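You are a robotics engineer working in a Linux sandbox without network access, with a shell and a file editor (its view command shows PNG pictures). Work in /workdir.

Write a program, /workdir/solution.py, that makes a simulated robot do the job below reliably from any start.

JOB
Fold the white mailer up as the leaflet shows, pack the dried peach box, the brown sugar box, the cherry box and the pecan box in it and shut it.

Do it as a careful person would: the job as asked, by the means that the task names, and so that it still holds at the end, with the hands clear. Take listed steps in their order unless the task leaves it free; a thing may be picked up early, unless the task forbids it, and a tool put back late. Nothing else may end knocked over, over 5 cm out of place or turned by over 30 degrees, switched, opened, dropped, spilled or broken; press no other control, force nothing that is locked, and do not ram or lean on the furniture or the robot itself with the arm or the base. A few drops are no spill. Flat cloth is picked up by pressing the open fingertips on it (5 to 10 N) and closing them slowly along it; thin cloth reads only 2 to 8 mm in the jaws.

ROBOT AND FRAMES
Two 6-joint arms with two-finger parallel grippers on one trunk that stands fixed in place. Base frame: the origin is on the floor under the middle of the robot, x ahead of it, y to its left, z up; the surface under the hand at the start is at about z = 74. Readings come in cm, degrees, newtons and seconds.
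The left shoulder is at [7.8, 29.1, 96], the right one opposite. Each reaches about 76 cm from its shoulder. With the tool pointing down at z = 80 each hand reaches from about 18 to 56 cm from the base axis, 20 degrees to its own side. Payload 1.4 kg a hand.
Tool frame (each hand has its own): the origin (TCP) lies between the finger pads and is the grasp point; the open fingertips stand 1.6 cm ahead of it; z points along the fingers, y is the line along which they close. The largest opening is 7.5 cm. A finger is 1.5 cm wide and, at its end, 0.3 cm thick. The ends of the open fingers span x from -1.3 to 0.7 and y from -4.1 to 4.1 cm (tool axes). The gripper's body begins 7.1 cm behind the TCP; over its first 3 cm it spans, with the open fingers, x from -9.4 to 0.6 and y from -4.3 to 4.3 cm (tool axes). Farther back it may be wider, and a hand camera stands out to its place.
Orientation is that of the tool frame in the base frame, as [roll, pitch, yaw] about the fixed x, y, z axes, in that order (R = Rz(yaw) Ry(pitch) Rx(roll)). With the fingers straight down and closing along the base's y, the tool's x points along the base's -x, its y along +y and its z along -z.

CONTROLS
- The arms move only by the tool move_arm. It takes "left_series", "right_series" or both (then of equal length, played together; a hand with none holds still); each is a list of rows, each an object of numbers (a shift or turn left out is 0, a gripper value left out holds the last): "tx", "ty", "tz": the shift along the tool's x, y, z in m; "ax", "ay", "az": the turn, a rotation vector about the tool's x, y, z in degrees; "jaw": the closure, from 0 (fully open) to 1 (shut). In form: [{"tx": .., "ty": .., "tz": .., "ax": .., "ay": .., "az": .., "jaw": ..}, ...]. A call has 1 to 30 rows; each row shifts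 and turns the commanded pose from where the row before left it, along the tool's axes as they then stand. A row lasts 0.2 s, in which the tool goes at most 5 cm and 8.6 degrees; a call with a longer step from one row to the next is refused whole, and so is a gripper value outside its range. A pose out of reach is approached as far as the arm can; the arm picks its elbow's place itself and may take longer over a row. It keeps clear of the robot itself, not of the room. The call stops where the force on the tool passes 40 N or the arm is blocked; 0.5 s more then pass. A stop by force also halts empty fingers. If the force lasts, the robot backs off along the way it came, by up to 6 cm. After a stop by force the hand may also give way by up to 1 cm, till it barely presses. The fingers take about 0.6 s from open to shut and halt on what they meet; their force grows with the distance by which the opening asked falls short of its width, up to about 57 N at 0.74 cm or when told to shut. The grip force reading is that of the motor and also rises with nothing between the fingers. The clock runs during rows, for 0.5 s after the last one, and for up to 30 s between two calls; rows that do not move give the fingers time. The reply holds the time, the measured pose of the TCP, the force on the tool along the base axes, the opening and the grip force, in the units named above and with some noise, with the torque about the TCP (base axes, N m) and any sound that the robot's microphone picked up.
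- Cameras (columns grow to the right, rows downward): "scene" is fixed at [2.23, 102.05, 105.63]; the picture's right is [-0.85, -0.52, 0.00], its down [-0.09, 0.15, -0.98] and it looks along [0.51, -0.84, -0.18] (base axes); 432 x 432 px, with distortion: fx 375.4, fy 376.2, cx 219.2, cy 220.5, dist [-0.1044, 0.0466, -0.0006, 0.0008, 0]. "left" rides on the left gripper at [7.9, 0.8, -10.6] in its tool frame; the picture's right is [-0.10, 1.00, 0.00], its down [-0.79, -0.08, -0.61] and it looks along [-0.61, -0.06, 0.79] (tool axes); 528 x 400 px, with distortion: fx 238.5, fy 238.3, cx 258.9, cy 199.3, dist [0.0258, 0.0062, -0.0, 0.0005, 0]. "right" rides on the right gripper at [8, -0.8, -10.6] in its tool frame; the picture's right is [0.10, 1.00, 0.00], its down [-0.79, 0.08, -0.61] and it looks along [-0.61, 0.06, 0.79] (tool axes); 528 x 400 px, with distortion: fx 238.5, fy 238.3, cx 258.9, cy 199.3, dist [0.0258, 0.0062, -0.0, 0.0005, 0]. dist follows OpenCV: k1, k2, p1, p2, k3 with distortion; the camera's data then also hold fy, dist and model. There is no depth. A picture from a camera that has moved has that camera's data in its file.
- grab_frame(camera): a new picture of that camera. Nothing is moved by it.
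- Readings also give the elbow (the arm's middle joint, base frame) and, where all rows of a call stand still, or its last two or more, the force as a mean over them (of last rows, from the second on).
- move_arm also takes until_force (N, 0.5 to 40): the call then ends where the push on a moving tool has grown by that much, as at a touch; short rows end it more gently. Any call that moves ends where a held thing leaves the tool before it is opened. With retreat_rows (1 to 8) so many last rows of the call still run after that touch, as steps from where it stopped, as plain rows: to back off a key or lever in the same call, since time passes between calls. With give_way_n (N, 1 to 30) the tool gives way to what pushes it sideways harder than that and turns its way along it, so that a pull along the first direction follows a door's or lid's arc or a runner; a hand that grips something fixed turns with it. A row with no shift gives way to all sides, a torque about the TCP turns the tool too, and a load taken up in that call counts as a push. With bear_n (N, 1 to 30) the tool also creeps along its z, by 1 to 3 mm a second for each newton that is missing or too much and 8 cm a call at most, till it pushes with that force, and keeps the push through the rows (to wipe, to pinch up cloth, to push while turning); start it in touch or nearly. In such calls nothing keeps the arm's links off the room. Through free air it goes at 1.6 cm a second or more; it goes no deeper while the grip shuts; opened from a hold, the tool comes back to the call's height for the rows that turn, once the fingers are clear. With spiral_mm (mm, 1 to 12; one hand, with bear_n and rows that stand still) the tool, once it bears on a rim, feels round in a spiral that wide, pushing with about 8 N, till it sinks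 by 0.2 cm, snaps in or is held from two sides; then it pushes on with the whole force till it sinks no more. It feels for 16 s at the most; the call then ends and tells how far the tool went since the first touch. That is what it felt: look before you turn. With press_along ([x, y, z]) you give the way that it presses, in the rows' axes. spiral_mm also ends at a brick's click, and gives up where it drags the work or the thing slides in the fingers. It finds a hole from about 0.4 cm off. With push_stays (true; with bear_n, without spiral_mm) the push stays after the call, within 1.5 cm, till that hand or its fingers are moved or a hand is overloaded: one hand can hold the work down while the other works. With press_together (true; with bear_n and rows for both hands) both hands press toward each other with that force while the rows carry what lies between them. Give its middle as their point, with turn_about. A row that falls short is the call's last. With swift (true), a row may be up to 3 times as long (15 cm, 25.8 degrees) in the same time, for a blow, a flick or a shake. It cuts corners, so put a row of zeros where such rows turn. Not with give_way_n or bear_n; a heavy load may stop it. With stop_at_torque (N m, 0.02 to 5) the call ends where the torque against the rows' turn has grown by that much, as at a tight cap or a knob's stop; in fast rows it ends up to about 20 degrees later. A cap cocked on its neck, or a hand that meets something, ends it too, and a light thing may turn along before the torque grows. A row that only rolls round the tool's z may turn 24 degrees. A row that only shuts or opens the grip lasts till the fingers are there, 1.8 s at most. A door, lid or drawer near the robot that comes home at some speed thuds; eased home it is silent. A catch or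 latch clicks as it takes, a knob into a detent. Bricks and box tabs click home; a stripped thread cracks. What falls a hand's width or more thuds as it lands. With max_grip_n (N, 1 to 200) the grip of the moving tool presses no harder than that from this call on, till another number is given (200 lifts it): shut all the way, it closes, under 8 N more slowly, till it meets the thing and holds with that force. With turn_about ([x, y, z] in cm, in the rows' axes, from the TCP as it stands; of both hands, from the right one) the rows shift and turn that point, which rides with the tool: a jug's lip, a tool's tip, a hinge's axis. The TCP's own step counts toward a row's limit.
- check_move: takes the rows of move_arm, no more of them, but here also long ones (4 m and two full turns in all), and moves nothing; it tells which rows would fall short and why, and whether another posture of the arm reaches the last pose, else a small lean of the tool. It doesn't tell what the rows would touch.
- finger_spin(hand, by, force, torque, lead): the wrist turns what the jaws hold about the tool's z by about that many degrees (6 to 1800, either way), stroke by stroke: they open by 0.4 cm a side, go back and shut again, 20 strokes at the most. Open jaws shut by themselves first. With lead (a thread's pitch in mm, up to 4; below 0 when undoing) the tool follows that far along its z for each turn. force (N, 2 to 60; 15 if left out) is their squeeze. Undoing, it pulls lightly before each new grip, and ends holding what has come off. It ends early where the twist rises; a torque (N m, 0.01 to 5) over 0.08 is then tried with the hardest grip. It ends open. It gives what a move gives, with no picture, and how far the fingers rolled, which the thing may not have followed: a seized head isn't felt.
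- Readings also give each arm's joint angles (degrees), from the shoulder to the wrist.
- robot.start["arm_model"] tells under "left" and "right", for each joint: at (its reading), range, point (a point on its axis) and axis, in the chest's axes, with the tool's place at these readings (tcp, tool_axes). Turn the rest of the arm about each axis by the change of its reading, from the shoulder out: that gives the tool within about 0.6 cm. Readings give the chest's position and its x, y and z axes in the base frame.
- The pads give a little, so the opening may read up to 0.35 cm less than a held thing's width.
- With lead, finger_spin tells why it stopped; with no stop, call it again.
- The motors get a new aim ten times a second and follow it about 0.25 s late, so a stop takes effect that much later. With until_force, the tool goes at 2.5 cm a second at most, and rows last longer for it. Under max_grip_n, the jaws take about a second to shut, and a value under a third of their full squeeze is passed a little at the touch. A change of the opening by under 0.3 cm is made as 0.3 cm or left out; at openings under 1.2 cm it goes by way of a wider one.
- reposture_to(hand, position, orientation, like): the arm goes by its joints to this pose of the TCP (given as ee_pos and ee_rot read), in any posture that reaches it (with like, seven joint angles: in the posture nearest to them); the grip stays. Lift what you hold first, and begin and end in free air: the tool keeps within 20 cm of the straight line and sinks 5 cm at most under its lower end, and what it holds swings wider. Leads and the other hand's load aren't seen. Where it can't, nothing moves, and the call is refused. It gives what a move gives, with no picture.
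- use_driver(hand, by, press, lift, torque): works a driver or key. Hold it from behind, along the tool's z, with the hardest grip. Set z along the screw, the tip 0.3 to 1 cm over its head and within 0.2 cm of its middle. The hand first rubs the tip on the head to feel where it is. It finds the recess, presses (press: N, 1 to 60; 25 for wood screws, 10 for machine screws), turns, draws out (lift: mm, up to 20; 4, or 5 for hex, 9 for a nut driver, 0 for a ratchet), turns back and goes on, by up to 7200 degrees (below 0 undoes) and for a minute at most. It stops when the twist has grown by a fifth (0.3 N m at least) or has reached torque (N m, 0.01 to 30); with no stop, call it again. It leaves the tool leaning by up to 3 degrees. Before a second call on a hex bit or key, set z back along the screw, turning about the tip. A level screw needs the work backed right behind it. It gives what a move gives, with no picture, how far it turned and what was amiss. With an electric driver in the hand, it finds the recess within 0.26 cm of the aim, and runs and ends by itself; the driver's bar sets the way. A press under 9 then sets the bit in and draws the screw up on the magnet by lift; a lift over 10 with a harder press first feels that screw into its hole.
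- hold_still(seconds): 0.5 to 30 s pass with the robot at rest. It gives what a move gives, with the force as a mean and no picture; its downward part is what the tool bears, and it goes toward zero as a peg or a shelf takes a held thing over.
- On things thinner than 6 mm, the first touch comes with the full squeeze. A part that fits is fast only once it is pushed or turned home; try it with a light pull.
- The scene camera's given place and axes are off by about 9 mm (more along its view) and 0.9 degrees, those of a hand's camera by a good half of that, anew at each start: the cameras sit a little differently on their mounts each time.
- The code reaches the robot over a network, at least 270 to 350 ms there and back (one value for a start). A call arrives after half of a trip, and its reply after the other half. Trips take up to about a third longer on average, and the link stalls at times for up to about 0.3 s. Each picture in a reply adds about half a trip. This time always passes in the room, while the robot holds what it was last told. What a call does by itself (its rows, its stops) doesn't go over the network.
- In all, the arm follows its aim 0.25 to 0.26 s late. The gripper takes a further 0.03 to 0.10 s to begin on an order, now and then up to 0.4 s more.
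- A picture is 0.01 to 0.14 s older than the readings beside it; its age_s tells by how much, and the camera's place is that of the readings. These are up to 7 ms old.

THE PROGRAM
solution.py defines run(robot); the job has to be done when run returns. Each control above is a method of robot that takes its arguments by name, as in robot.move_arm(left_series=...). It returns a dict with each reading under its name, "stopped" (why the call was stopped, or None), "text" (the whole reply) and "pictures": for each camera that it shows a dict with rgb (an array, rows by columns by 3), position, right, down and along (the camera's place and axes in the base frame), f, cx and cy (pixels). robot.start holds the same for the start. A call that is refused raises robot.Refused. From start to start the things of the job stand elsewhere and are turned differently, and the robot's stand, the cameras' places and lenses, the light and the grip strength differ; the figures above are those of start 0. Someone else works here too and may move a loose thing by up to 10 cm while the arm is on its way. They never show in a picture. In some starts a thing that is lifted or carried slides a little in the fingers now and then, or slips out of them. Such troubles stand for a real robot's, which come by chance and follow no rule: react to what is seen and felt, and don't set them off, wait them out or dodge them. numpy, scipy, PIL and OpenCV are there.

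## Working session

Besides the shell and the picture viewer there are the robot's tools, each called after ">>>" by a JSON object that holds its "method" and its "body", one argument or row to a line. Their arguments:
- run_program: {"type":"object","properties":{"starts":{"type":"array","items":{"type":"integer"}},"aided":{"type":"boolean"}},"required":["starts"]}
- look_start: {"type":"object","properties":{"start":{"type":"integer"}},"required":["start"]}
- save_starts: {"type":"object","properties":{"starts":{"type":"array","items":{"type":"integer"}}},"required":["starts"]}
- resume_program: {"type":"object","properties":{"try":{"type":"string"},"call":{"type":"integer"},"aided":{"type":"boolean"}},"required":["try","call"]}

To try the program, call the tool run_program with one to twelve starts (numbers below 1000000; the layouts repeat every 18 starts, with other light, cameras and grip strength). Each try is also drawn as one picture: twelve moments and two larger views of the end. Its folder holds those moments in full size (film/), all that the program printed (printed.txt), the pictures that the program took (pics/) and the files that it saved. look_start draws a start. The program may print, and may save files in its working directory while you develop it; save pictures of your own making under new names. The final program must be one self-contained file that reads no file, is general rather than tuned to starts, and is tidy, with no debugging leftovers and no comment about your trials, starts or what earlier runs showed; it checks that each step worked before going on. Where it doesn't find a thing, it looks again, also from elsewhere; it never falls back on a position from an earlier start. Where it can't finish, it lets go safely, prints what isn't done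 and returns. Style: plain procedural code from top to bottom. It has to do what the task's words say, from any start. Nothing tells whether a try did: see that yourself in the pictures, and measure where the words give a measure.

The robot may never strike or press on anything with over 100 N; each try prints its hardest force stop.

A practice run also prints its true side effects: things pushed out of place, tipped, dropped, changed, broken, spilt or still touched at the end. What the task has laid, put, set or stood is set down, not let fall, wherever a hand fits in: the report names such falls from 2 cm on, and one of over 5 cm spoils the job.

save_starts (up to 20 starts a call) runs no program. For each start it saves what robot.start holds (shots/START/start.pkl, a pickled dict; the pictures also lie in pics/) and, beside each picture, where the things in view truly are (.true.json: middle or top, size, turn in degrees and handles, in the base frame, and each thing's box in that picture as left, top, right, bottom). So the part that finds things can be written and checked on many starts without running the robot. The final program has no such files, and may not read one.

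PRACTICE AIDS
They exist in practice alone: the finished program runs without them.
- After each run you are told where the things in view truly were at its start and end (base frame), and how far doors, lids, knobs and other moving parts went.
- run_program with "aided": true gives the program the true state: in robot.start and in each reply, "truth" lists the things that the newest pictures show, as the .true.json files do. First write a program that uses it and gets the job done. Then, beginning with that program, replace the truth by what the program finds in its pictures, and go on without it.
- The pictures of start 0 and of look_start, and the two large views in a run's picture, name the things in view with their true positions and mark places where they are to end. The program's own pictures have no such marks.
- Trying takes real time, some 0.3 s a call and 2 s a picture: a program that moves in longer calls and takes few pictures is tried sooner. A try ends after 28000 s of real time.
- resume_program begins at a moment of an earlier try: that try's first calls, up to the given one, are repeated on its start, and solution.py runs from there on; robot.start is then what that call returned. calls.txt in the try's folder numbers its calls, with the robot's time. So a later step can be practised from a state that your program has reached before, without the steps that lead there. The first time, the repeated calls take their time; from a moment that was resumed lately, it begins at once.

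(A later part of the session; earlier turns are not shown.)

```bash
cd /workdir; cat final.sh; wc -l src/*.py; cat src/h_walls.py
```

```text
cat src/[a-z]_*.py | grep -v '#D$' | python3 -c "import sys; print(sys.stdin.read().rstrip())" > solution.py
python3 -m py_compile solution.py && wc solution.py; awk 'length>130 {print NR": "length}' solution.py | paste -s; python3 -m pyflakes solution.py 2>&1 | head
grep -nE "note\(|dev_|DEV|snap\(|fmt\(|traceback|open\(" solution.py
  183 src/a_base.py
  209 src/b_motion.py
   98 src/c_mailer.py
  234 src/d_calib.py
   77 src/dev.py
   78 src/e_goods.py
  173 src/f_handling.py
  196 src/g_look.py
  350 src/h_walls.py
   38 src/i_pack.py
  183 src/j_lid.py
   89 src/k_job.py
 1908 total
# ---------------------------------------------------------------- folding the walls

FLAT_PLACE, WORK_PLACE = (26, 0, 0), (40, 0, 0)


def mailer_place():
    return np.array([MAILER['x'], MAILER['y'], MAILER['yaw']])


def assume_place(place):
    MAILER.update(zip(('x', 'y', 'yaw'), place))


def mailer_is_at(place):
    return (abs(mailer_place() - place) < [1.8, 2.5, 5]).all()


def drag_blank(place):
    """Draws the flat blank to a place, with a fingertip in the corner behind each side panel."""
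    def finger(hand, gap, height, **more):
        far = norm((at(hand, [6.8, 15.5, 0], leaning()).pose[0] - shoulder(hand))[:2])
        attitude = rot_z(-SIDE[hand] * MAILER['yaw']) @ leaning(np.clip(2 * (far - 41), 0, 30), 0, -30)
        return at(hand, [6.8 + gap, 15.5 + gap, height], attitude, **more)

    move({hand: swing(hand, finger(hand, 1.2, 10, width=0)) for hand in HANDS})
    move({hand: [finger(hand, 1.2, 1.3), finger(hand, 1.2, 0, rows=3), press(hand, -4 * UP),
                 finger(hand, 0, 0, push=[-1, -1, -4], rows=4)] for hand in HANDS})
    assume_place(place)
    plans = {}
    for hand in HANDS:
        shift = finger(hand, 0, 0).pose[0] - ARM[hand].pose[0]
        pull = mirror(hand) @ shift * 2 / max(norm(shift), 2) + [0, -1, -4]
        plans[hand] = [finger(hand, 0, 0, push=pull, rows=16), press(hand, [0, -1, -2])]
    move(plans)
    move({hand: [finger(hand, .5, 0, push=0, rows=2)] for hand in HANDS})
    look()


def hold_down(hand, point, attitude, push, width=0):
    """Presses the fingertips on card that lies on the table."""
    def finger(height, **more):
        return at(hand, [*point, height], attitude, **more)

    go(hand, finger(max(where(hand)[2] - 8, 2), width=width), finger(2.5, pace=2), finger(1.3), finger(.3, rows=3),
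       press(hand, -3 * UP), press(hand, push, 5))
    require(where(hand)[2] < 1.3, 'a finger has landed on something')


def lift_off(hand, height):
    go(hand, press(hand, 0), rise(hand, height))


def pry(hand, edge, radius, angle, force):
    """Raises a flat side panel by a pad's friction on its edge. Returns whether the panel is felt at the end."""
    def pad(point, **more):
        return at(hand, point, rot_x(-8) @ leaning(13), tip, **more)

    edge, inward, tip, holder = np.array([*edge, 0]), np.array([0, -1, 0]), (.5, 3, 1.6), OTHER[hand]
    start, crease, holding = edge - 1.2 * inward, edge + radius * inward, ARM[holder].push
    go(hand, pad(start + 4 * UP, width=6), pad(start + UP, rows=3), pad(start, rows=3), press(hand, -3 * UP),
       pad(edge, push=3 * inward - 3 * UP, rows=3))
    move({hand: [press(hand, force * inward - 3 * UP, 5)],
          holder: [way(push=holding - base_push(hand, inward * (force - 5)), rows=5)]})
    note('load ' + fmt(where(hand, tip)))  #D
    go(hand, *[pad(crease - radius * rot_x(a) @ inward, rows=1,
                   push=rot_x(a) @ [0, -np.interp(a, (20, 45), (force, 4.5)), np.interp(a, (0, 10), (-2, 1.8))])
               for a in np.r_[0:16:1.6, np.linspace(16, angle, 8)]])
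    end, resisted = where(hand, tip), norm(felt_force(hand)) > 2.3
    note('pried ' + fmt(end) + fmt(felt_force(hand)))  #D
    move({hand: [pad(end, push=0, rows=3), pad(edge - 1.5 * inward + (end[2] + 2) * UP)],
          holder: [way(push=holding, rows=3)]})
    return resisted


def on_wing(back, lid, wing, slant=12, along=7.0, out=3.2, front=0, tilt=0):
    """The point and attitude of a grip on the lid's wing.

    The floor may be raised about the front wall's crease (front), and the whole blank about its near edge (tilt).
    """
    turn = tilt + front + np.array([0, back, back + lid])
    point = [-DEPTH - HEIGHT, 0, HALF] + rot_y(-tilt) @ [HEIGHT, 0, 0]
    for angle, reach in zip(turn, ([2 * DEPTH, 0, 0], [HEIGHT, 0, 0], [along, 8.66, 0])):
        point = point + rot_y(-angle) @ reach
    axes = rot_y(-turn[2]) @ rot_x(wing)
    return point + axes @ [0, out, 0], axes @ rot_z(-slant) @ rot_x(-90)


def start_front_wall(hand, holder):
    """Takes the lid's wing as a handle, and lifts the blank against its pinned front wall. Keeps hold of the wing."""
    def wing(*angles, push=0, rows=1, **raised):
        return at(hand, *on_wing(*angles, **raised), push=push, rows=rows)

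    hold_down(holder, (18, 2), rot_x(-30) @ leaning(10), -16 * UP)
    point, attitude = on_wing(0, 0, 40)
    for force in (7, 9):
        go(hand, *swing(hand, at(hand, [20, 15, 8], leaning(13, 8))))
        if MAILER[hand + ' wing'] > 16 or pry(hand, (20.3, 15.1), 6.45, 45, force):
            break
    go(hand, at(hand, point + [0, 5, 4], attitude, width=5), at(hand, point + [0, 4, .6], attitude),
       at(hand, point + [0, 0, .6], attitude, rows=4), at(hand, point, attitude, width=0, rows=5))
    note('grip', hand)  #D
    require(opening(hand) > .08, "the lid's wing is not in the hand")

    pin = leaning(0, 30, -90)
    lift_off(holder, 6)
    go(holder, at(holder, [-3, 8, 11], pin))
    go(hand, *[wing(0, 0, 40, tilt=tilt) for tilt in range(2, 15, 2)])
    ways = []
    for *place, tilt in np.linspace([*mailer_place(), 14], [*WORK_PLACE, 32], 14):
        assume_place(place)
        ways.append(wing(0, 0, 40, tilt=tilt))
    go(hand, *ways)
    go(holder, at(holder, [-9.3, 0, 6], pin))
    move({holder: [at(holder, [-9.3, 0, 2.8], pin, rows=3), at(holder, [-9, 0, .3], pin, push=-5 * UP, rows=6),
                   press(holder, -14 * UP, 5)],
          hand: [way(rows=3), wing(0, 0, 40, front=38, rows=6)]})
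    go(hand, *[wing(3, 0, 40, front=a, push=rot_y(-a) @ UP) for a in range(40, 77, 4)])
    go(hand, *[wing(0, 0, 40, front=a) for a in range(72, 31, -5)])

    pin = leaning(15, 30, -90)
    lift_off(holder, 6)
    go(holder, at(holder, [-4, 0, 5], pin), at(holder, [-3, 0, 2.8], pin, rows=3))
    move({holder: [at(holder, [-3, 0, .3], pin, push=-7 * UP, rows=8), press(holder, [3, 0, -19], 5)],
          hand: [wing(*key, front=front) for *key, front in through([(0, 0, 40, 32), (48, 4, 34, 0)], 10)]})
    MAILER.update({'front': 29, 'back': 48, 'lid': 4, hand + ' wing': 34})


def back_wall_is_up():
    return MAILER['back'] > 83


def raise_back_wall():
    """Folds the back wall far over by the lid's wing, so that it springs back to upright with the lid wide open."""
    hand, holder = 'left', 'right'

    def lead(keys):
        go(hand, *[at(hand, *on_wing(*key[:3]), push=[key[3], 0, key[4], 0, key[5], 0], rows=1)
                   for key in through(keys, 5)])

    if MAILER['back'] < 25:
        achieve('draw the blank close', mailer_is_at, drag_blank, FLAT_PLACE)
        start_front_wall(hand, holder)
    else:
        hold_down(holder, (-3, 0), leaning(15, 30, -90), [3, 0, -19])
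        angles = MAILER['back'], MAILER['lid'], MAILER[hand + ' wing']
        go(hand, *swing(hand, at(hand, *on_wing(*angles, out=11), width=4)))
        go(hand, at(hand, *on_wing(*angles), pace=1.5), way(width=0, rows=5))
        require(opening(hand) > .08, "the lid's wing is not in the hand")
    note('floor', hand, holder)  #D
    # The angles of back wall, lid and wing, the forward and upward push, and the torque.
    keys = [(62, -6, 28, -5, 1.5, 45), (85, -26, 22, -7.5, -2, 65), (112, -50, 20, -7.5, -5, 65)]
    lead([(MAILER['back'], MAILER['lid'], MAILER[hand + ' wing'], 0, 0, 0),
          *[key for key in keys[:-1] if key[0] > MAILER['back']], keys[-1]])
    for _ in range(3):
        # The lid's crease resists being bent backward, and then gives all at once.
        note('break', hand)  #D
        if where(hand)[0] < on_wing(*keys[-1][:3])[0][0] - .3:
            break
        go(hand, way(push=ARM[hand].push * 1.2, rows=4))
    lead([keys[-1], (135, -68, 20, -3, -9, 35), (150, -80, 20, -1.5, -13, 12), (166, -93, 20, -1, -17, -5)])
    note('over', hand)  #D
    wait(20)  # a crease takes its set only with time
    lead([(166, -93, 20, -1, -17, -5), (125, -62, 22, 0, -2, 0), (96, -52, 25, 0, 0, 0)])
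    let_go(hand, 4)
    go(hand, at(hand, *on_wing(96, -52, 25, out=9)))
    go(hand, at(hand, [2, 22, 14], leaning(0, 40, -40)))
    lift_off(holder, 3)
    look({'back': 89, 'lid': -45, hand + ' wing': 22, 'left back ear': -45, 'right back ear': -45})


def front_wall_is_up():
    return MAILER['front'] > 85 or ear_is_in('left', 'front')


def raise_front_wall():
    """Pushes the front wall far over, so that it springs back to upright."""
    hand, holder, tip, start = 'left', 'right', (.3, .25, 1.6), MAILER['front']

    def against(angle, force, gap=0, rows=1):
        """The wall's edge bears on the side of the finger until it is upright; then the fingertip bears on its face."""
        point = [-DEPTH - gap, 5, HALF] + rot_y(angle) @ [-HEIGHT, 0, -HALF] + rot_y(max(angle, 90)) @ [1.8, 0, 0]
        room = at(hand, point, leaning()).pose[0][0] - TRUNK - 8.3
        pitch = np.clip(min(110 - angle, 4 * room), 0, 18)
        return at(hand, point, leaning(pitch, 40, -90), tip, push=rot_y(max(angle - 3, 75)) @ UP * force, rows=rows)

    go(hand, at(hand, [-14, 10, 12], leaning(0, 30, -90), width=0))
    hold_down(holder, (2.2, 4.5), leaning(2, 42, -90), [-2.5, 0, -18])
    go(hand, against(start, 0, 1.5, 10), against(start, 1, 0, 3),
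       *[against(a, 3) for a in np.linspace(start + 5, 134, 15)])
    note('135', hand, holder)  #D
    go(hand, *[against(a, (a - 120) / 3.3) for a in range(138, 167, 4)], way(rows=2))
    note('over', hand)  #D
    wait(1.1)
    go(hand, against(158, 8), against(152, 4), against(145, 2), *[against(a, 0) for a in range(135, 70, -8)],
       at(hand, [-10, 8, 11], leaning(0, 30, -90), tip))
    lift_off(holder, 3)
    look({'front': 89, 'left front ear': -35, 'right front ear': -35})


def wall_is_locked(hand):
    """A side wall whose tabs are not in their slots springs far open."""
    return MAILER[hand + ' outer'] > 80 and MAILER[hand + ' top'] + MAILER[hand + ' inner'] > 160


def steady(holder, width):
    """Holds the mailer while the other hand works on its own side: by the floor, or by the wall if that is locked."""
    if wall_is_locked(holder):
        def clamp(height, **more):
            return at(holder, [-1.5, 9.45, height], leaning(32), (.5, 0, 1.6), **more)

        go(holder, *swing(holder, clamp(13, width=3.5)), clamp(4, pace=1.5), way(width=0, rows=5),
           press(holder, [0, 1, -11]))
        note('clamp', holder)  #D
        require(.6 < opening(holder) < 1.3, 'the side wall is not in the hand')
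    else:
        hold_down(holder, (0, 4), leaning(0, 25, -90), [0, -1.5, -16], width)


def fold_ear(hand, wall):
    """Sweeps an ear inward with one finger, and pinches it against its wall so that it springs back to square."""
    sign, attitude = 1 if wall == 'front' else -1, leaning(0, 44, 84)

    def behind(angle, force):
        normal = np.array([sign * cos(angle), -sin(angle), 0])
        point = np.array([sign * (4.3 * sin(angle) - DEPTH), 9.5 + 4.3 * cos(angle), 3]) - .3 * normal
        width = max(0, sign * point[0] + DEPTH + np.interp(angle, (90, 125), (1.8, .3)))
        return at(hand, point, attitude, (0, -sign * (width / 2 + .1), 1.6), push=force * normal * [angle < 90, 1, 0],
                  width=width, rows=1)

    def outside(x, y, z, width, rows):
        return at(hand, [-sign * x, y, z], attitude, (0, sign * width / 2, 1.6), width=width, rows=rows)

    go(hand, at(hand, [-12.3 * sign, 21, 6], attitude, width=0), at(hand, [-12.3 * sign, 16, 3.5], attitude),
       at(hand, [-11.7 * sign, 12.5, 3.5], attitude, rows=3))
    go(hand, *[behind(angle, np.interp(angle, (-30, 0), (0, 2))) for angle in range(-45, 126, 10)])
    go(hand, behind(135, 1), behind(145, 1), behind(155, 0), behind(166, 0), way(rows=3), max_grip_n=9)
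    note('pinch', hand)  #D
    if wall == 'front':
        go(hand, *[outside(6.09, 6.7, 3, width, 1) for width in (2.4, 3.2, 4, 4)], max_grip_n=200)
        go(hand, outside(6.1, 7.5, 5, 4, 3), outside(5.9, 9, 10, 4, 5))
    else:
        wait(2.6)
        go(hand, *[outside(6.09, 6.7, 3, width, 1) for width in (2.4, 3.4, 4.4, 5.4, 6.4, 7.4, 7.4)], max_grip_n=200)
        go(hand, outside(6.5, 7, 3, 7.4, 3))
        go(hand, outside(6.5, 14, 4, 7.4, 8), outside(6.5, 21, 6, 7.4, 3))


def ear_is_in(hand, wall):
    return MAILER[f'{hand} {wall} ear'] > 68


def ears_are_in(hand):
    return wall_is_locked(hand) or ear_is_in(hand, 'front') and ear_is_in(hand, 'back')


def fold_ears(hand):
    go(hand, *swing(hand, at(hand, [-6, 22, 13], leaning(0, 30, 30))))
    steady(OTHER[hand], OPEN)
    for wall, pitch in (('back', -3), ('front', 1)):
        if ear_is_in(hand, wall):
            continue
        if not wall_is_locked(OTHER[hand]):
            # The back of a finger braces the wall; if that tipped inward, the ear would jam on the side panel.
            go(OTHER[hand], at(OTHER[hand], [0, 4, .55], leaning(pitch, 25, -90), rows=3))
            note('brace', OTHER[hand])  #D
        fold_ear(hand, wall)
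    if wall_is_locked(OTHER[hand]):
        let_go(OTHER[hand], 3.5)
    look({hand + ' front ear': 88, hand + ' back ear': 90})


def seat_walls():
    """Presses on the inner edges of both side walls with the backs of the fingers, so that the tabs sit deep."""
    def edge(hand, height, **more):
        return at(hand, [-.5, 7.7, height], leaning(0, 17, 90), width=0, **more)

    move({hand: swing(hand, edge(hand, 12)) for hand in HANDS})
    move({hand: [edge(hand, 8.5), edge(hand, 7.3, push=-13 * UP, rows=6), way(rows=3)] for hand in HANDS})
    note('seat', *HANDS)  #D
    move({hand: [edge(hand, 7.5, push=0, rows=3), edge(hand, 10)] for hand in HANDS})
    look()


def roll_side_wall(hand):
    """Raises an outer wall, rolls the inner wall over the ears and presses its tabs home."""
    holder, attitude = OTHER[hand], leaning(15)

    def under(outer, bend, radius, roll, inward, down, width, rows=1):
        point = ([-.8, WIDTH, HALF] + rot_x(outer) @ [0, HEIGHT, 0] + rot_x(outer + bend / 2) @ [0, .69, 0]
                 + rot_x(outer + bend) @ [0, radius, -HALF])
        return at(hand, point, rot_x(-roll) @ attitude, (.5, -width / 2 - .2, 1.6), push=[0, -inward, -down],
                  width=width, rows=rows)

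    def astride(bend, top, radius, lean, down, torque, squeeze):
        point = [-.8, 9.75, 7.44] + rot_x(90 + top) @ [0, .69, 0] + rot_x(90 + bend) @ [0, radius, -HALF]
        across = rot_x(lean)[:, 1]
        width = (9.89 - point[1]) / across[1] if lean <= 0 else ([0, 9.89, 7.5] - point) @ across
        return at(hand, point + across * width / 2, rot_x(lean) @ attitude, (.5, 0, 1.6), push=[0, -3, -down, torque],
                  width=width - squeeze, rows=1)

    def clamp(lean, down, torque):
        return at(hand, [-.8, 9.43 + 2.2 * sin(lean), 2.9], rot_x(lean) @ attitude, (.5, 0, 1.6),
                  push=[0, -3, -down, torque], width=0, rows=4)

    go(hand, *swing(hand, at(hand, [0, 24, 12], attitude, width=0)))
    steady(holder, 5.2)
    outer, bend = MAILER[hand + ' outer'], MAILER[hand + ' top'] + MAILER[hand + ' inner']
    if outer > 25:
        keys = [(outer - 20, bend - 45, 3, 25, 0, 0, 6.5), (outer, bend, 2.3, 25, .5, 1.5, 6.5),
                (88, max(bend + 10, 80), 1.8, 28, 2.5, 3.5, 6.5), (88, max(bend + 15, 92), 3.3, 30, 2, 3, 6.5)]
        go(hand, under(*keys[0], rows=8))
    else:
        require(bend + outer > 7 or any(pry(hand, (0, 24.88), 8.7, 48, force) for force in (6.5, 8.5)),
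                'the side panel does not come up')
        go(hand, *[at(hand, point, rot_x(-40) @ attitude, (.5, -.25, 1.6), width=0, rows=rows)
                   for point, rows in (([0, 27.5, 7], 5), ([0, 27, 2], 3), ([0, 26, .4], 3), ([0, 22.8, .4], 4))])
        note('under', hand)  #D
        # Once the wall is up, the finger is set anew close to the two creases at its top, so that the outer one gives.
        keys = [(0, 0, 5.5, 40, 0, 0, 0), (14, 45, 5.2, 40, 1, -1, 0), (45, 46, 5, 35, 1.5, 0, 0),
                (86, 46, 5, 25, 1.5, 1, 0), (42, 14, 4, 42, 0, 0, 0), (46, 18, 1.3, 42, 0, 0, 0),
                (86, 32, 1.4, 33, 1.5, 1, OPEN), (88, 65, 1.4, 30, 4.5, 6, OPEN), (88, 92, 1.8, 32, 3, 6, OPEN),
                (88, 92, 4.6, 38, 1.5, 3, OPEN)]
    for pair in zip(keys, keys[1:]):
        go(hand, *[under(*key) for key in through(pair, 6)])
    note('up', hand)  #D
    if not wall_is_locked(holder):
        lift_off(holder, 2)
        hold_down(holder, (0, 8), leaning(0, 35, -90), [0, -1.5, -12], 5.2)
    keys = [(97, 78, 4.6, -38, 3, 0, 0), (122, 98, 4.4, -26, 3, 0, 0), (140, 100, 4.6, -8, 5, 0, 0),
            (150, 100, 5, 16, 6, 0, 0), (163, 100, 5, 18, 3, 10, 0), (172, 80, 5, 18, 3, 50, .2),
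            (180, 70, 5, 18, 3, 50, .3)][int(bend > 95):]
    LINK.heard = ''
    for pair in zip(keys, keys[1:]):
        go(hand, *[astride(*key) for key in through(pair, 6)])
        pair[1][0] in (163, 180) and note(f'roll{pair[1][0]}', hand)  #D
    go(hand, clamp(10, 3, 50), clamp(0, 3, 20), max_grip_n=15)
    go(hand, clamp(5, 8, 80), clamp(12, 8, 80))
    note('click', hand)  #D
    go(hand, clamp(0, 10, 0))
    clicked = 'click' in LINK.heard
    let_go(hand, 4 if clicked else OPEN)
    go(hand, rise(hand, 7))
    if wall_is_locked(holder):
        let_go(holder, 3.5)
    look({hand + ' outer': 90, hand + ' top': 80, hand + ' inner': 100} if clicked else
         {hand + ' outer': 52, hand + ' top': 40, hand + ' inner': 68})
    if all(map(wall_is_locked, HANDS)):
        seat_walls()
```

```bash
cd /workdir; cat g.sh; ls runs 2>/dev/null | tail -5; ls; sh g.sh 103 'under' 200; sh g.sh 100 'under' 200
```

```text
# usage: g.sh RUNPREFIX regex
for d in /workdir/runs/$1*; do grep -E "$2" $d/o.txt | sed "s/^/$(echo $d | sed 's/.*start//'): /" | cut -c1-${3:-170}; done
103_start54
103_start56
103_start59
103_start61
103_start63
BX.pkl
CAL.pkl
V.pkl
__pycache__
an.py
ang.py
bx.py
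cal1.py
dev.py
dry.py
ed.py
endv.py
final.sh
fit0.py
g.sh
jump.py
kin.py
lab.py
lk.py
mk.sh
mm.py
model.py
mont.py
mot.py
o.sh
o.txt
old
pan.py
pics
prim.py
prim_v1.py
pv.py
q.py
rad.py
runs
shots
show.py
solution.py
src
st.py
start0
t.py
t1.py
t10.py
t4.py
t5.py
t6.py
t7.py
t8.py
t9.py
tt.py
v
x0.py
x1.py
x2.py
52: 323 under lt=13 lI=4 l(0.1 23.9 0.5) e(-0.3 0.8 0.2) F(1 -3 -2) 
52: 430 under rO=-0 rt=9 rI=-1 r(0.2 24.3 0.2) e(-0.3 1.2 -0.1) F(2 -6 -4) 
54: 333 under lt=15 lI=2 l(0.3 23.9 0.5) e(-0.2 0.8 0.2) F(1 -4 -2) 
54: 442 under rt=13 rI=-1 r(0.1 23.9 0.3) e(-0.4 0.8 -0.0) F(2 -4 -3) 
56: 364 under lt=15 lI=4 l(0.0 23.6 0.3) e(-0.5 0.5 -0.0) F(1 -3 -2) 
56: 473 under rt=14 rI=2 r(0.0 23.6 0.1) e(-0.5 0.5 -0.2) F(1 -3 -1) 
59: 327 under lt=13 lI=4 l(0.5 23.7 0.4) e(0.0 0.6 0.1) F(1 -3 -2) 
59: 434 under rO=-0 rt=10 rI=-1 r(0.1 24.2 0.3) e(-0.4 1.1 -0.0) F(2 -5 -3) 
61: 331 under lt=16 lI=5 l(0.5 23.5 0.6) e(-0.0 0.4 0.3) F(1 -2 -1) 
61: 442 under rt=16 rI=2 r(0.1 23.6 0.3) e(-0.3 0.5 -0.1) F(1 -2 -1) 
63: 353 under lt=14 lI=2 l(0.4 23.8 0.2) e(-0.1 0.7 -0.1) F(1 -3 -3) 
63: 464 under rO=-0 rt=14 rI=2 r(0.3 23.8 0.4) e(-0.2 0.7 0.1) F(1 -3 -2) 
40: 322 under lt=15 lI=5 l(0.3 23.7 0.5) e(-0.2 0.6 0.2) F(1 -2 -1) 
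40: 431 under rO=-0 rt=14 rI=2 r(0.2 23.6 0.1) e(-0.3 0.5 -0.2) F(1 -2 -1) 
41: 308 under lI=-1 l(0.0 24.2 0.3) e(-0.5 1.1 0.0) F(2 -5 -2) 
41: 417 under rO=-0 rt=12 rI=1 r(0.1 23.8 0.2) e(-0.4 0.7 -0.1) F(2 -4 -3) 
42: 326 under lt=14 lI=3 l(0.1 23.7 0.4) e(-0.3 0.7 0.1) F(2 -3 -3) 
42: 433 under rO=-0 rt=14 rI=1 r(0.3 23.5 0.1) e(-0.1 0.4 -0.2) F(1 -2 -1) 
43: 316 under lt=15 lI=2 l(0.3 23.8 0.4) e(-0.2 0.7 0.0) F(1 -4 -3) 
43: 427 under rt=14 rI=1 r(0.2 23.8 0.1) e(-0.3 0.7 -0.2) F(1 -2 -1) 
44: 318 under lt=12 lI=4 l(0.4 23.9 0.4) e(-0.1 0.8 0.1) F(2 -4 -2) 
44: 425 under rO=-0 rI=-0 r(0.0 24.1 0.1) e(-0.5 1.0 -0.2) F(2 -5 -3) 
45: 380 under lt=17 lI=3 l(0.1 23.5 0.4) e(-0.4 0.5 0.1) F(1 -3 -2) 
45: 491 under rt=14 rI=1 r(0.1 23.6 0.3) e(-0.4 0.5 -0.1) F(1 -2 -0) 
46: 316 under lt=15 lI=4 l(0.5 23.7 0.7) e(0.0 0.6 0.3) F(1 -2 -2) 
46: 431 under rt=13 rI=-0 r(0.1 23.8 0.2) e(-0.4 0.7 -0.2) F(2 -5 -4) 
47: 309 under lt=15 lI=2 l(0.3 23.8 0.3) e(-0.2 0.7 0.0) F(1 -3 -3) 
47: 418 under rt=14 rI=4 r(0.0 23.4 0.2) e(-0.5 0.3 -0.1) F(1 -1 -1) 
48: 341 under lt=14 lI=4 l(0.5 23.8 0.6) e(-0.0 0.7 0.3) F(1 -3 -3) 
48: 458 under rt=12 rI=4 r(-0.2 23.7 0.1) e(-0.7 0.6 -0.2) F(2 -3 -2) 
49: 326 under lt=14 lI=0 l(0.2 24.0 0.5) e(-0.3 0.9 0.2) F(1 -5 -4) 
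49: 435 under rt=16 rI=3 r(0.4 23.5 0.4) e(-0.1 0.5 0.0) F(1 -3 -2) 
50: 258 under lt=6 lI=17 l(0.5 23.2 0.6) e(0.0 0.1 0.2) F(1 -1 -2) 
50: 373 under rO=-0 rI=6 r(0.0 23.8 0.2) e(-0.4 0.7 -0.1) F(1 -3 -2) 
51: 382 under lt=13 lI=4 l(0.3 23.8 0.2) e(-0.2 0.7 -0.1) F(1 -3 -2) 
51: 495 under rO=-0 rt=10 rI=-1 r(0.1 24.2 0.1) e(-0.4 1.1 -0.2) F(2 -5 -3) 
```

```bash
cd /workdir; cat src/a_base.py src/b_motion.py
```

```text
"""Folds the white mailer, packs the four boxes in it and shuts it.

The arms are soft and their readings are off, so they are first calibrated on the flat blank. After that every
step is followed by a look with both hand cameras, and is repeated if the mailer is not as it should be.
Lengths are in cm, angles in degrees, forces in N and torques in N cm. A pose is a pair (position, rotation).
"""
import re
from contextlib import suppress
from types import SimpleNamespace

import cv2
import numpy as np
from scipy.ndimage import map_coordinates
from scipy.optimize import least_squares
from scipy.spatial.transform import Rotation

HANDS = ('left', 'right')
SIDE = {'left': 1, 'right': -1}
OTHER = {'left': 'right', 'right': 'left'}
TABLE = 74.0
UP = np.array([0, 0, 1.0])
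DOWN = np.diag([-1.0, 1, -1])
TIP = np.array([0, 0, 1.6])
OPEN = 7.5
TRIES = 5
TRUNK, TRUNK_HEIGHTS = 15.0, (7.5, 13.5)  # how far forward the robot's own trunk reaches, and how high over the table


class Trouble(Exception):
    """A step did not go as planned and may be tried again."""


class Unfinished(Exception):
    """The job cannot be carried on."""


# ---------------------------------------------------------------- geometry

def rot_x(angle):
    c, s = np.cos(np.radians(angle)), np.sin(np.radians(angle))
    return np.array([[1, 0, 0], [0, c, -s], [0, s, c]])


def rot_y(angle):
    c, s = np.cos(np.radians(angle)), np.sin(np.radians(angle))
    return np.array([[c, 0, s], [0, 1, 0], [-s, 0, c]])


def rot_z(angle):
    c, s = np.cos(np.radians(angle)), np.sin(np.radians(angle))
    return np.array([[c, -s, 0], [s, c, 0], [0, 0, 1]])


def sin(angle):
    return np.sin(np.radians(angle))


def cos(angle):
    return np.cos(np.radians(angle))


def norm(vectors):
    return np.linalg.norm(vectors, axis=-1)


def turned(vector):
    return cv2.Rodrigues(np.radians(np.array(vector, float)))[0]


def turn_vector(rotation):
    return Rotation.from_matrix(rotation).as_rotvec(degrees=True)


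def mirror(hand):
    """Motions are written for the left hand; this reflects them for the right one."""
    return np.diag([1.0, SIDE[hand], 1])


def steps_needed(start, end, shift, turn):
    angle = norm(turn_vector(start[1].T @ end[1]))
    return int(max(1, np.ceil(norm(end[0] - start[0]) / shift), np.ceil(angle / turn)))


def between(start, end, count):
    """Evenly spaced poses after start, up to end."""
    turn = turn_vector(start[1].T @ end[1])
    return [(start[0] + (end[0] - start[0]) * t, start[1] @ turned(turn * t)) for t in np.arange(1, count + 1) / count]


def through(keys, count):
    """Interpolates a list of key values, with count steps from each to the next."""
    return [step for a, b in zip(keys, keys[1:]) for step in np.linspace(a, b, count + 1)[1:]]


# ---------------------------------------------------------------- the arms

UPPER_ARM, FOREARM, ELBOW_BEND, WRIST, HAND, CRANK = 26.4, 25.224, 13.76, 7.39, 16.64, 4.40
LIMITS = np.array([[-148, 173], [-88, 118], [28, 175], [-88, 88], [12, 168], [-118, 118]], float)
STIFFNESS = np.array([80, 80, 80, 10, 10, 10.0])  # of the joints, N m per radian
FRICTION = np.array([.32, 1.15, .87, .82, .8, .75])  # of the joints, as an angle

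# What the readings miss, and its spread: joint offsets (6), sag under load (4), play (6),
# shift and turn of the arm's base (3, 3), shift and turn of the hand's camera (3, 3).
USUAL_ERRORS = np.r_[0, 0, 0, 1, 0, 0, .05, .05, .5, .6, [-.08] * 6, [0] * 12]
ERROR_SPREAD = np.r_[.6, .6, .6, 1.5, 1.5, 2.5, .06, .12, .3, .3, [.05] * 6,
                     .6, .4, .6, .4, .7, .1, .4, .4, .5, .4, .4, .4]


def shoulder(hand):
    return np.array([6, 30 * SIDE[hand], 96.0])


def skeleton(hand, joints):
    """The tool's pose, with a point on each joint's axis and that axis."""
    side, base = SIDE[hand], shoulder(hand)
    plane = rot_z(-side * joints[0])
    upper = base + plane @ [2, 0, 0]
    elbow = upper + plane @ rot_y(joints[1]) @ [0, 0, UPPER_ARM]
    wrist = elbow + plane @ rot_y(joints[1] + joints[2] - ELBOW_BEND) @ [0, 0, FOREARM]
    pitched = plane @ rot_y(joints[1] + joints[2] + joints[3])
    knuckle = wrist + pitched @ [0, 0, WRIST]
    tool = pitched @ rot_x(-side * (joints[4] - 90)) @ rot_z(-side * joints[5])
    points = np.array([base, upper, elbow, wrist, knuckle, knuckle])
    axes = np.array([-side * UP, plane[:, 1], plane[:, 1], plane[:, 1], -side * pitched[:, 0], -side * tool[:, 2]])
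    return knuckle + tool @ [CRANK, 0, HAND], tool, points, axes


def forward(hand, joints):
    return skeleton(hand, joints)[:2]


def inverse(hand, pose):
    """Joint angles for a pose. Beyond the arm's reach, the elbow's angle falls below its limit."""
    side = SIDE[hand]
    knuckle = pose[0] - pose[1] @ [CRANK, 0, HAND] - shoulder(hand)
    heading = np.degrees(np.arctan2(knuckle[1], knuckle[0]))
    tool = rot_z(-heading) @ pose[1]
    pitch = np.degrees(np.arctan2(tool[0, 2], tool[2, 2])) % 360
    rest = rot_y(-pitch) @ tool
    roll, spin = np.degrees(np.arctan2([-rest[1, 2], -rest[0, 1]], [rest[2, 2], rest[0, 0]]))
    out, up = norm(knuckle[:2]) - 2 - WRIST * sin(pitch), knuckle[2] - WRIST * cos(pitch)
    stretch = (out ** 2 + up ** 2 - UPPER_ARM ** 2 - FOREARM ** 2) / (2 * UPPER_ARM * FOREARM)
    bend = np.degrees(np.arccos(np.clip(stretch, -1, 1)))
    lean = np.degrees(np.arctan2(out, up) - np.arctan2(FOREARM * sin(bend), UPPER_ARM + FOREARM * cos(bend)))
    elbow = bend + ELBOW_BEND - 30 * max(stretch - 1, 0)
    return np.array([-side * heading, lean, elbow, pitch - lean - elbow, 90 - side * roll, -side * spin])


def within_limits(joints, spare):
    return np.clip(joints, LIMITS[:, 0] + spare, LIMITS[:, 1] - spare)


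def margin(hand, pose):
    """How far the joints stay from their limits at a pose."""
    joints = inverse(hand, pose)
    return min((joints - LIMITS[:, 0]).min(), (LIMITS[:, 1] - joints).min())


def weight_torques(hand, joints):
    _, tool, points, axes = skeleton(hand, joints)
    masses = np.array([0, 1.47, .98, .47, .4, .6])[:, None]
    centres = np.array([points[0], *(points[1:4] + points[2:5]) / 2, *(points[4] + np.outer([3, 8], tool[:, 2]))])
    levers = np.cumsum((masses * centres)[::-1], 0)[::-1] - np.cumsum(masses[::-1], 0)[::-1] * points
    return .0981 * (levers[:, 0] * axes[:, 1] - levers[:, 1] * axes[:, 0])


def push_torques(hand, joints, push):
    """Joint torques for a force and a torque (six numbers) at the fingertips."""
    position, tool, points, axes = skeleton(hand, joints)
    return (np.cross(axes, position + tool @ TIP - points) @ push[:3] + axes @ push[3:]) / 100


def true_pose(hand, joints, sense, errors, torques):
    """Where the tool really is, for joint readings and the sense in which each joint last moved."""
    position, tool = forward(hand, joints + errors[:6] + np.r_[0, errors[6:10], 0] * torques + errors[10:16] * sense)
    tilt = turned(errors[19:22])
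    return shoulder(hand) + tilt @ (position - shoulder(hand)) + errors[16:19], tilt @ tool


def true_camera(tool, mount, errors):
    return tool[0] + tool[1] @ (mount[0] + errors[22:25]), tool[1] @ turned(errors[25:28]) @ mount[1]


# ---------------------------------------------------------------- moving

ROWS = 30  # in one call, at most
LINK = SimpleNamespace(robot=None, reply=None, heard='')
ARM = {hand: SimpleNamespace() for hand in HANDS}


def read_pose(hand):
    angles = LINK.reply[hand + '_ee_rot']
    return np.array(LINK.reply[hand + '_ee_pos'], float), Rotation.from_euler('xyz', angles, degrees=True).as_matrix()


def opening(hand):
    return LINK.reply[hand + '_width']


def camera_pose(picture):
    left, _, right = np.linalg.svd(np.array([picture['right'], picture['down'], picture['along']]).T)
    return np.array(picture['position'], float), left @ right


def connect(robot):
    LINK.robot, LINK.reply = robot, robot.start
    for hand, arm in ARM.items():
        tool, camera = read_pose(hand), camera_pose(robot.start['pictures'][hand])
        arm.mount = tool[1].T @ (camera[0] - tool[0]), tool[1].T @ camera[1]
        arm.errors = USUAL_ERRORS
        arm.white = -.27  # the tint of white card in this hand's camera
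        arm.command, arm.width = tool, opening(hand)
        adopt_reading(hand)


def adopt_reading(hand):
    """Lets the next motion begin where the hand is, with no push."""
    arm = ARM[hand]
    arm.aim, arm.sense, arm.push = inverse(hand, read_pose(hand)), np.zeros(6), np.zeros(6)
    arm.pose = loaded_pose(hand, arm.aim, arm.push)


def loaded_pose(hand, joints, push):
    arm = ARM[hand]
    joints = joints - np.r_[.05, arm.errors[6:10], .6] * push_torques(hand, joints, push)
    return true_pose(hand, joints, arm.sense, arm.errors, weight_torques(hand, joints))


def lag(hand, joints):
    """By how much friction keeps each joint short of its command. The shoulder's grows with its load."""
    sense, load = ARM[hand].sense, weight_torques(hand, joints)[1] - 6.3
    return FRICTION * sense + np.eye(6)[1] * (load * (.13 * sense[1] - .08) - .15)


def felt_force(hand):
    """The force with which the fingertips push, from how far the joints trail their commands."""
    arm, joints = ARM[hand], inverse(hand, read_pose(hand))
    trailing = inverse(hand, arm.command) - joints - lag(hand, joints)
    give = np.degrees([push_torques(hand, joints, unit) / STIFFNESS for unit in np.eye(6)[:3]])
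    return np.linalg.lstsq((give / FRICTION).T, trailing / FRICTION, rcond=None)[0]


def present_pose(hand):
    push = np.r_[felt_force(hand), 0, 0, 0] * ARM[hand].push.any()
    return loaded_pose(hand, inverse(hand, read_pose(hand)), push)


def command_for(hand, pose, push):
    """The command that brings the tool to a pose while it pushes, allowing for sag, softness and friction."""
    arm, wanted = ARM[hand], within_limits(inverse(hand, pose), 0)
    joints = wanted - arm.errors[:6]
    for _ in range(3):
        joints = joints + np.clip(wanted - inverse(hand, loaded_pose(hand, joints, push)), -8, 8)
    aim = joints + np.degrees(push_torques(hand, joints, push) / STIFFNESS)
    arm.sense = np.clip(arm.sense + (aim - arm.aim) / .1, -1, 1)
    arm.aim, arm.pose, arm.push = aim, pose, push
    dev_joints(hand, joints, pose)  #D
    return forward(hand, within_limits(aim + lag(hand, joints), .5))


def way(pose=None, width=None, push=None, pace=2.5, rows=None):
    """A waypoint. What is left out stays as it is; pace is the distance per row."""
    return SimpleNamespace(pose=pose, width=width, push=push, pace=pace, rows=rows)


def row(start, end, width):
    values = [*start[1].T @ (end[0] - start[0]) / 100, *turn_vector(start[1].T @ end[1])]
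    if width is not None:
        values.append(np.clip(1 - width / OPEN, 0, 1))
    return dict(zip(('tx', 'ty', 'tz', 'ax', 'ay', 'az', 'jaw'), map(float, values)))


def rows_for(tracks):
    """The rows for one call. A track is a hand's list of (commanded pose, opening)."""
    series = {}
    for hand, track in tracks.items():
        starts = [ARM[hand].command] + [pose for pose, _ in track]
        series[hand + '_series'] = [row(start, *step) for start, step in zip(starts, track[:ROWS])]
    return series


def subdivide(tracks):
    """Makes tracks equally long, with no step longer than a row may be."""
    length = max(map(len, tracks.values()))
    coarse = {hand: [(ARM[hand].command, 0)] + track + track[-1:] * length for hand, track in tracks.items()}
    fine = {hand: [] for hand in tracks}
    for i in range(length):
        count = max(steps_needed(track[i][0], track[i + 1][0], 4.8, 8.4) for track in coarse.values())
        for hand, track in coarse.items():
            fine[hand] += [(pose, track[i + 1][1]) for pose in between(track[i][0], track[i + 1][0], count)]
    return fine


def keep_clear(tracks):
    """Leans a wrist about the fingertips where its arm would meet the other one or the trunk; keeps joints in range."""
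    for spare in range(1, 7):
        tracks = subdivide(tracks)
        verdict = LINK.robot.check_move(**rows_for(tracks))['text']
        faults = re.findall(r'(left|right) hand would fall short: row (\d+)(.*)', verdict)
        if not faults:
            return tracks
        note('LEAN ' + verdict[:130].replace('\n', ' '))  #D
        for hand, first, cause in faults:
            away = 3 * np.array([-SIDE[hand] * ('other arm' in cause), 'body' in cause, 0])
            for i, ((position, rotation), width) in enumerate(tracks.get(hand, [])):
                leant = turned(away * min((i + 1) / int(first), 1)) @ rotation
                joints = inverse(hand, (position + (rotation - leant) @ TIP, leant))
                tracks[hand][i] = forward(hand, within_limits(joints, spare)), width
    raise Trouble(verdict)


def play(tracks, **options):
    """Plays the tracks of one or both hands together."""
    while any(tracks.values()):
        tracks = keep_clear(tracks)
        ends = {hand: tracks.get(hand, [(arm.command, None)])[-1:] for hand, arm in ARM.items()}
        LINK.reply = LINK.robot.move_arm(**rows_for(tracks), **options)
        lines = LINK.reply['text'].splitlines()
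        LINK.heard += ' '.join(line for line in lines if 'heard' in line)
        reason = LINK.reply['stopped'] or ' '.join(line for line in lines if 'out of reach' in line)
        last = int(re.search(r'row (\d+)', f'{reason} row {ROWS}')[1])
        for hand, arm in ARM.items():
            arm.command = read_pose(hand) if LINK.reply['stopped'] else tracks.get(hand, ends[hand])[:last][-1][0]
        reason and note('STOP ' + ('left' if 'left the tool' in reason else reason[:170]))  #D
        if not reason:
            tracks = {hand: track[last:] for hand, track in tracks.items()}
        elif 'left the tool' in reason:
            # Card that gives way between closing jaws ends the call too. Grips are checked by their width.
            tracks = {hand: tracks.get(hand, [])[last - 1:] or ends[hand] for hand in HANDS}
        else:
            raise Trouble(reason)


def move(plans, **options):
    """Moves each hand in plans through its list of waypoints."""
    tracks = {hand: [] for hand in plans}
    for hand, ways in plans.items():
        arm = ARM[hand]
        for goal in ways:
            end = goal.pose or arm.pose
            count = goal.rows or steps_needed(arm.pose, end, goal.pace, 5)
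            pushes = through([arm.push, arm.push if goal.push is None else goal.push], count)
            arm.width = arm.width if goal.width is None else goal.width
            for pose, push in zip(between(arm.pose, end, count), pushes):
                tracks[hand].append((command_for(hand, pose, push), arm.width))
    dev_tracks(tracks)  #D
    play(tracks, **options)


def go(hand, *ways, **options):
    move({hand: ways}, **options)


def swing(hand, goal):
    """Waypoints that lead to a goal by turning each joint evenly; for long ways through free air."""
    ends = [inverse(hand, ARM[hand].pose), inverse(hand, goal.pose)]
    count = max(steps_needed(ARM[hand].pose, goal.pose, 3, 7), int(abs(ends[1] - ends[0]).max() / 7))
    poses = [forward(hand, joints) for joints in through(ends, count)[:-1]] + [goal.pose]
    return [way(pose, goal.width, np.zeros(6), rows=1 if i < count - 1 else 2) for i, pose in enumerate(poses)]


def rise(hand, height):
    position, rotation = ARM[hand].pose
    return way((position + height * UP, rotation))


def back_off(hand, distance):
    position, rotation = ARM[hand].pose
    return way((position - distance * rotation[:, 2], rotation))


def let_go(hand, width):
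    """Takes the strain out of the arm, so that it does not jump, and then opens the jaws."""
    arm, here = ARM[hand], read_pose(hand)
    poses = between(arm.command, here, steps_needed(arm.command, here, 1, 2)) + [here]
    play({hand: [(pose, None) for pose in poses] + [(here, width)]})
    adopt_reading(hand)
    arm.width = width


def wait(seconds):
    LINK.reply = LINK.robot.hold_still(seconds=seconds)


def regain_commands():
    """After a stop the robot's commanded poses are known only roughly; this sets them outright."""
    for hand, arm in ARM.items():
        angles = Rotation.from_matrix(arm.command[1]).as_euler('xyz', degrees=True)
        LINK.reply = LINK.robot.reposture_to(hand=hand, position=arm.command[0].tolist(), orientation=angles.tolist(),
                                             like=np.insert(inverse(hand, arm.command), 2, 0).tolist())
```

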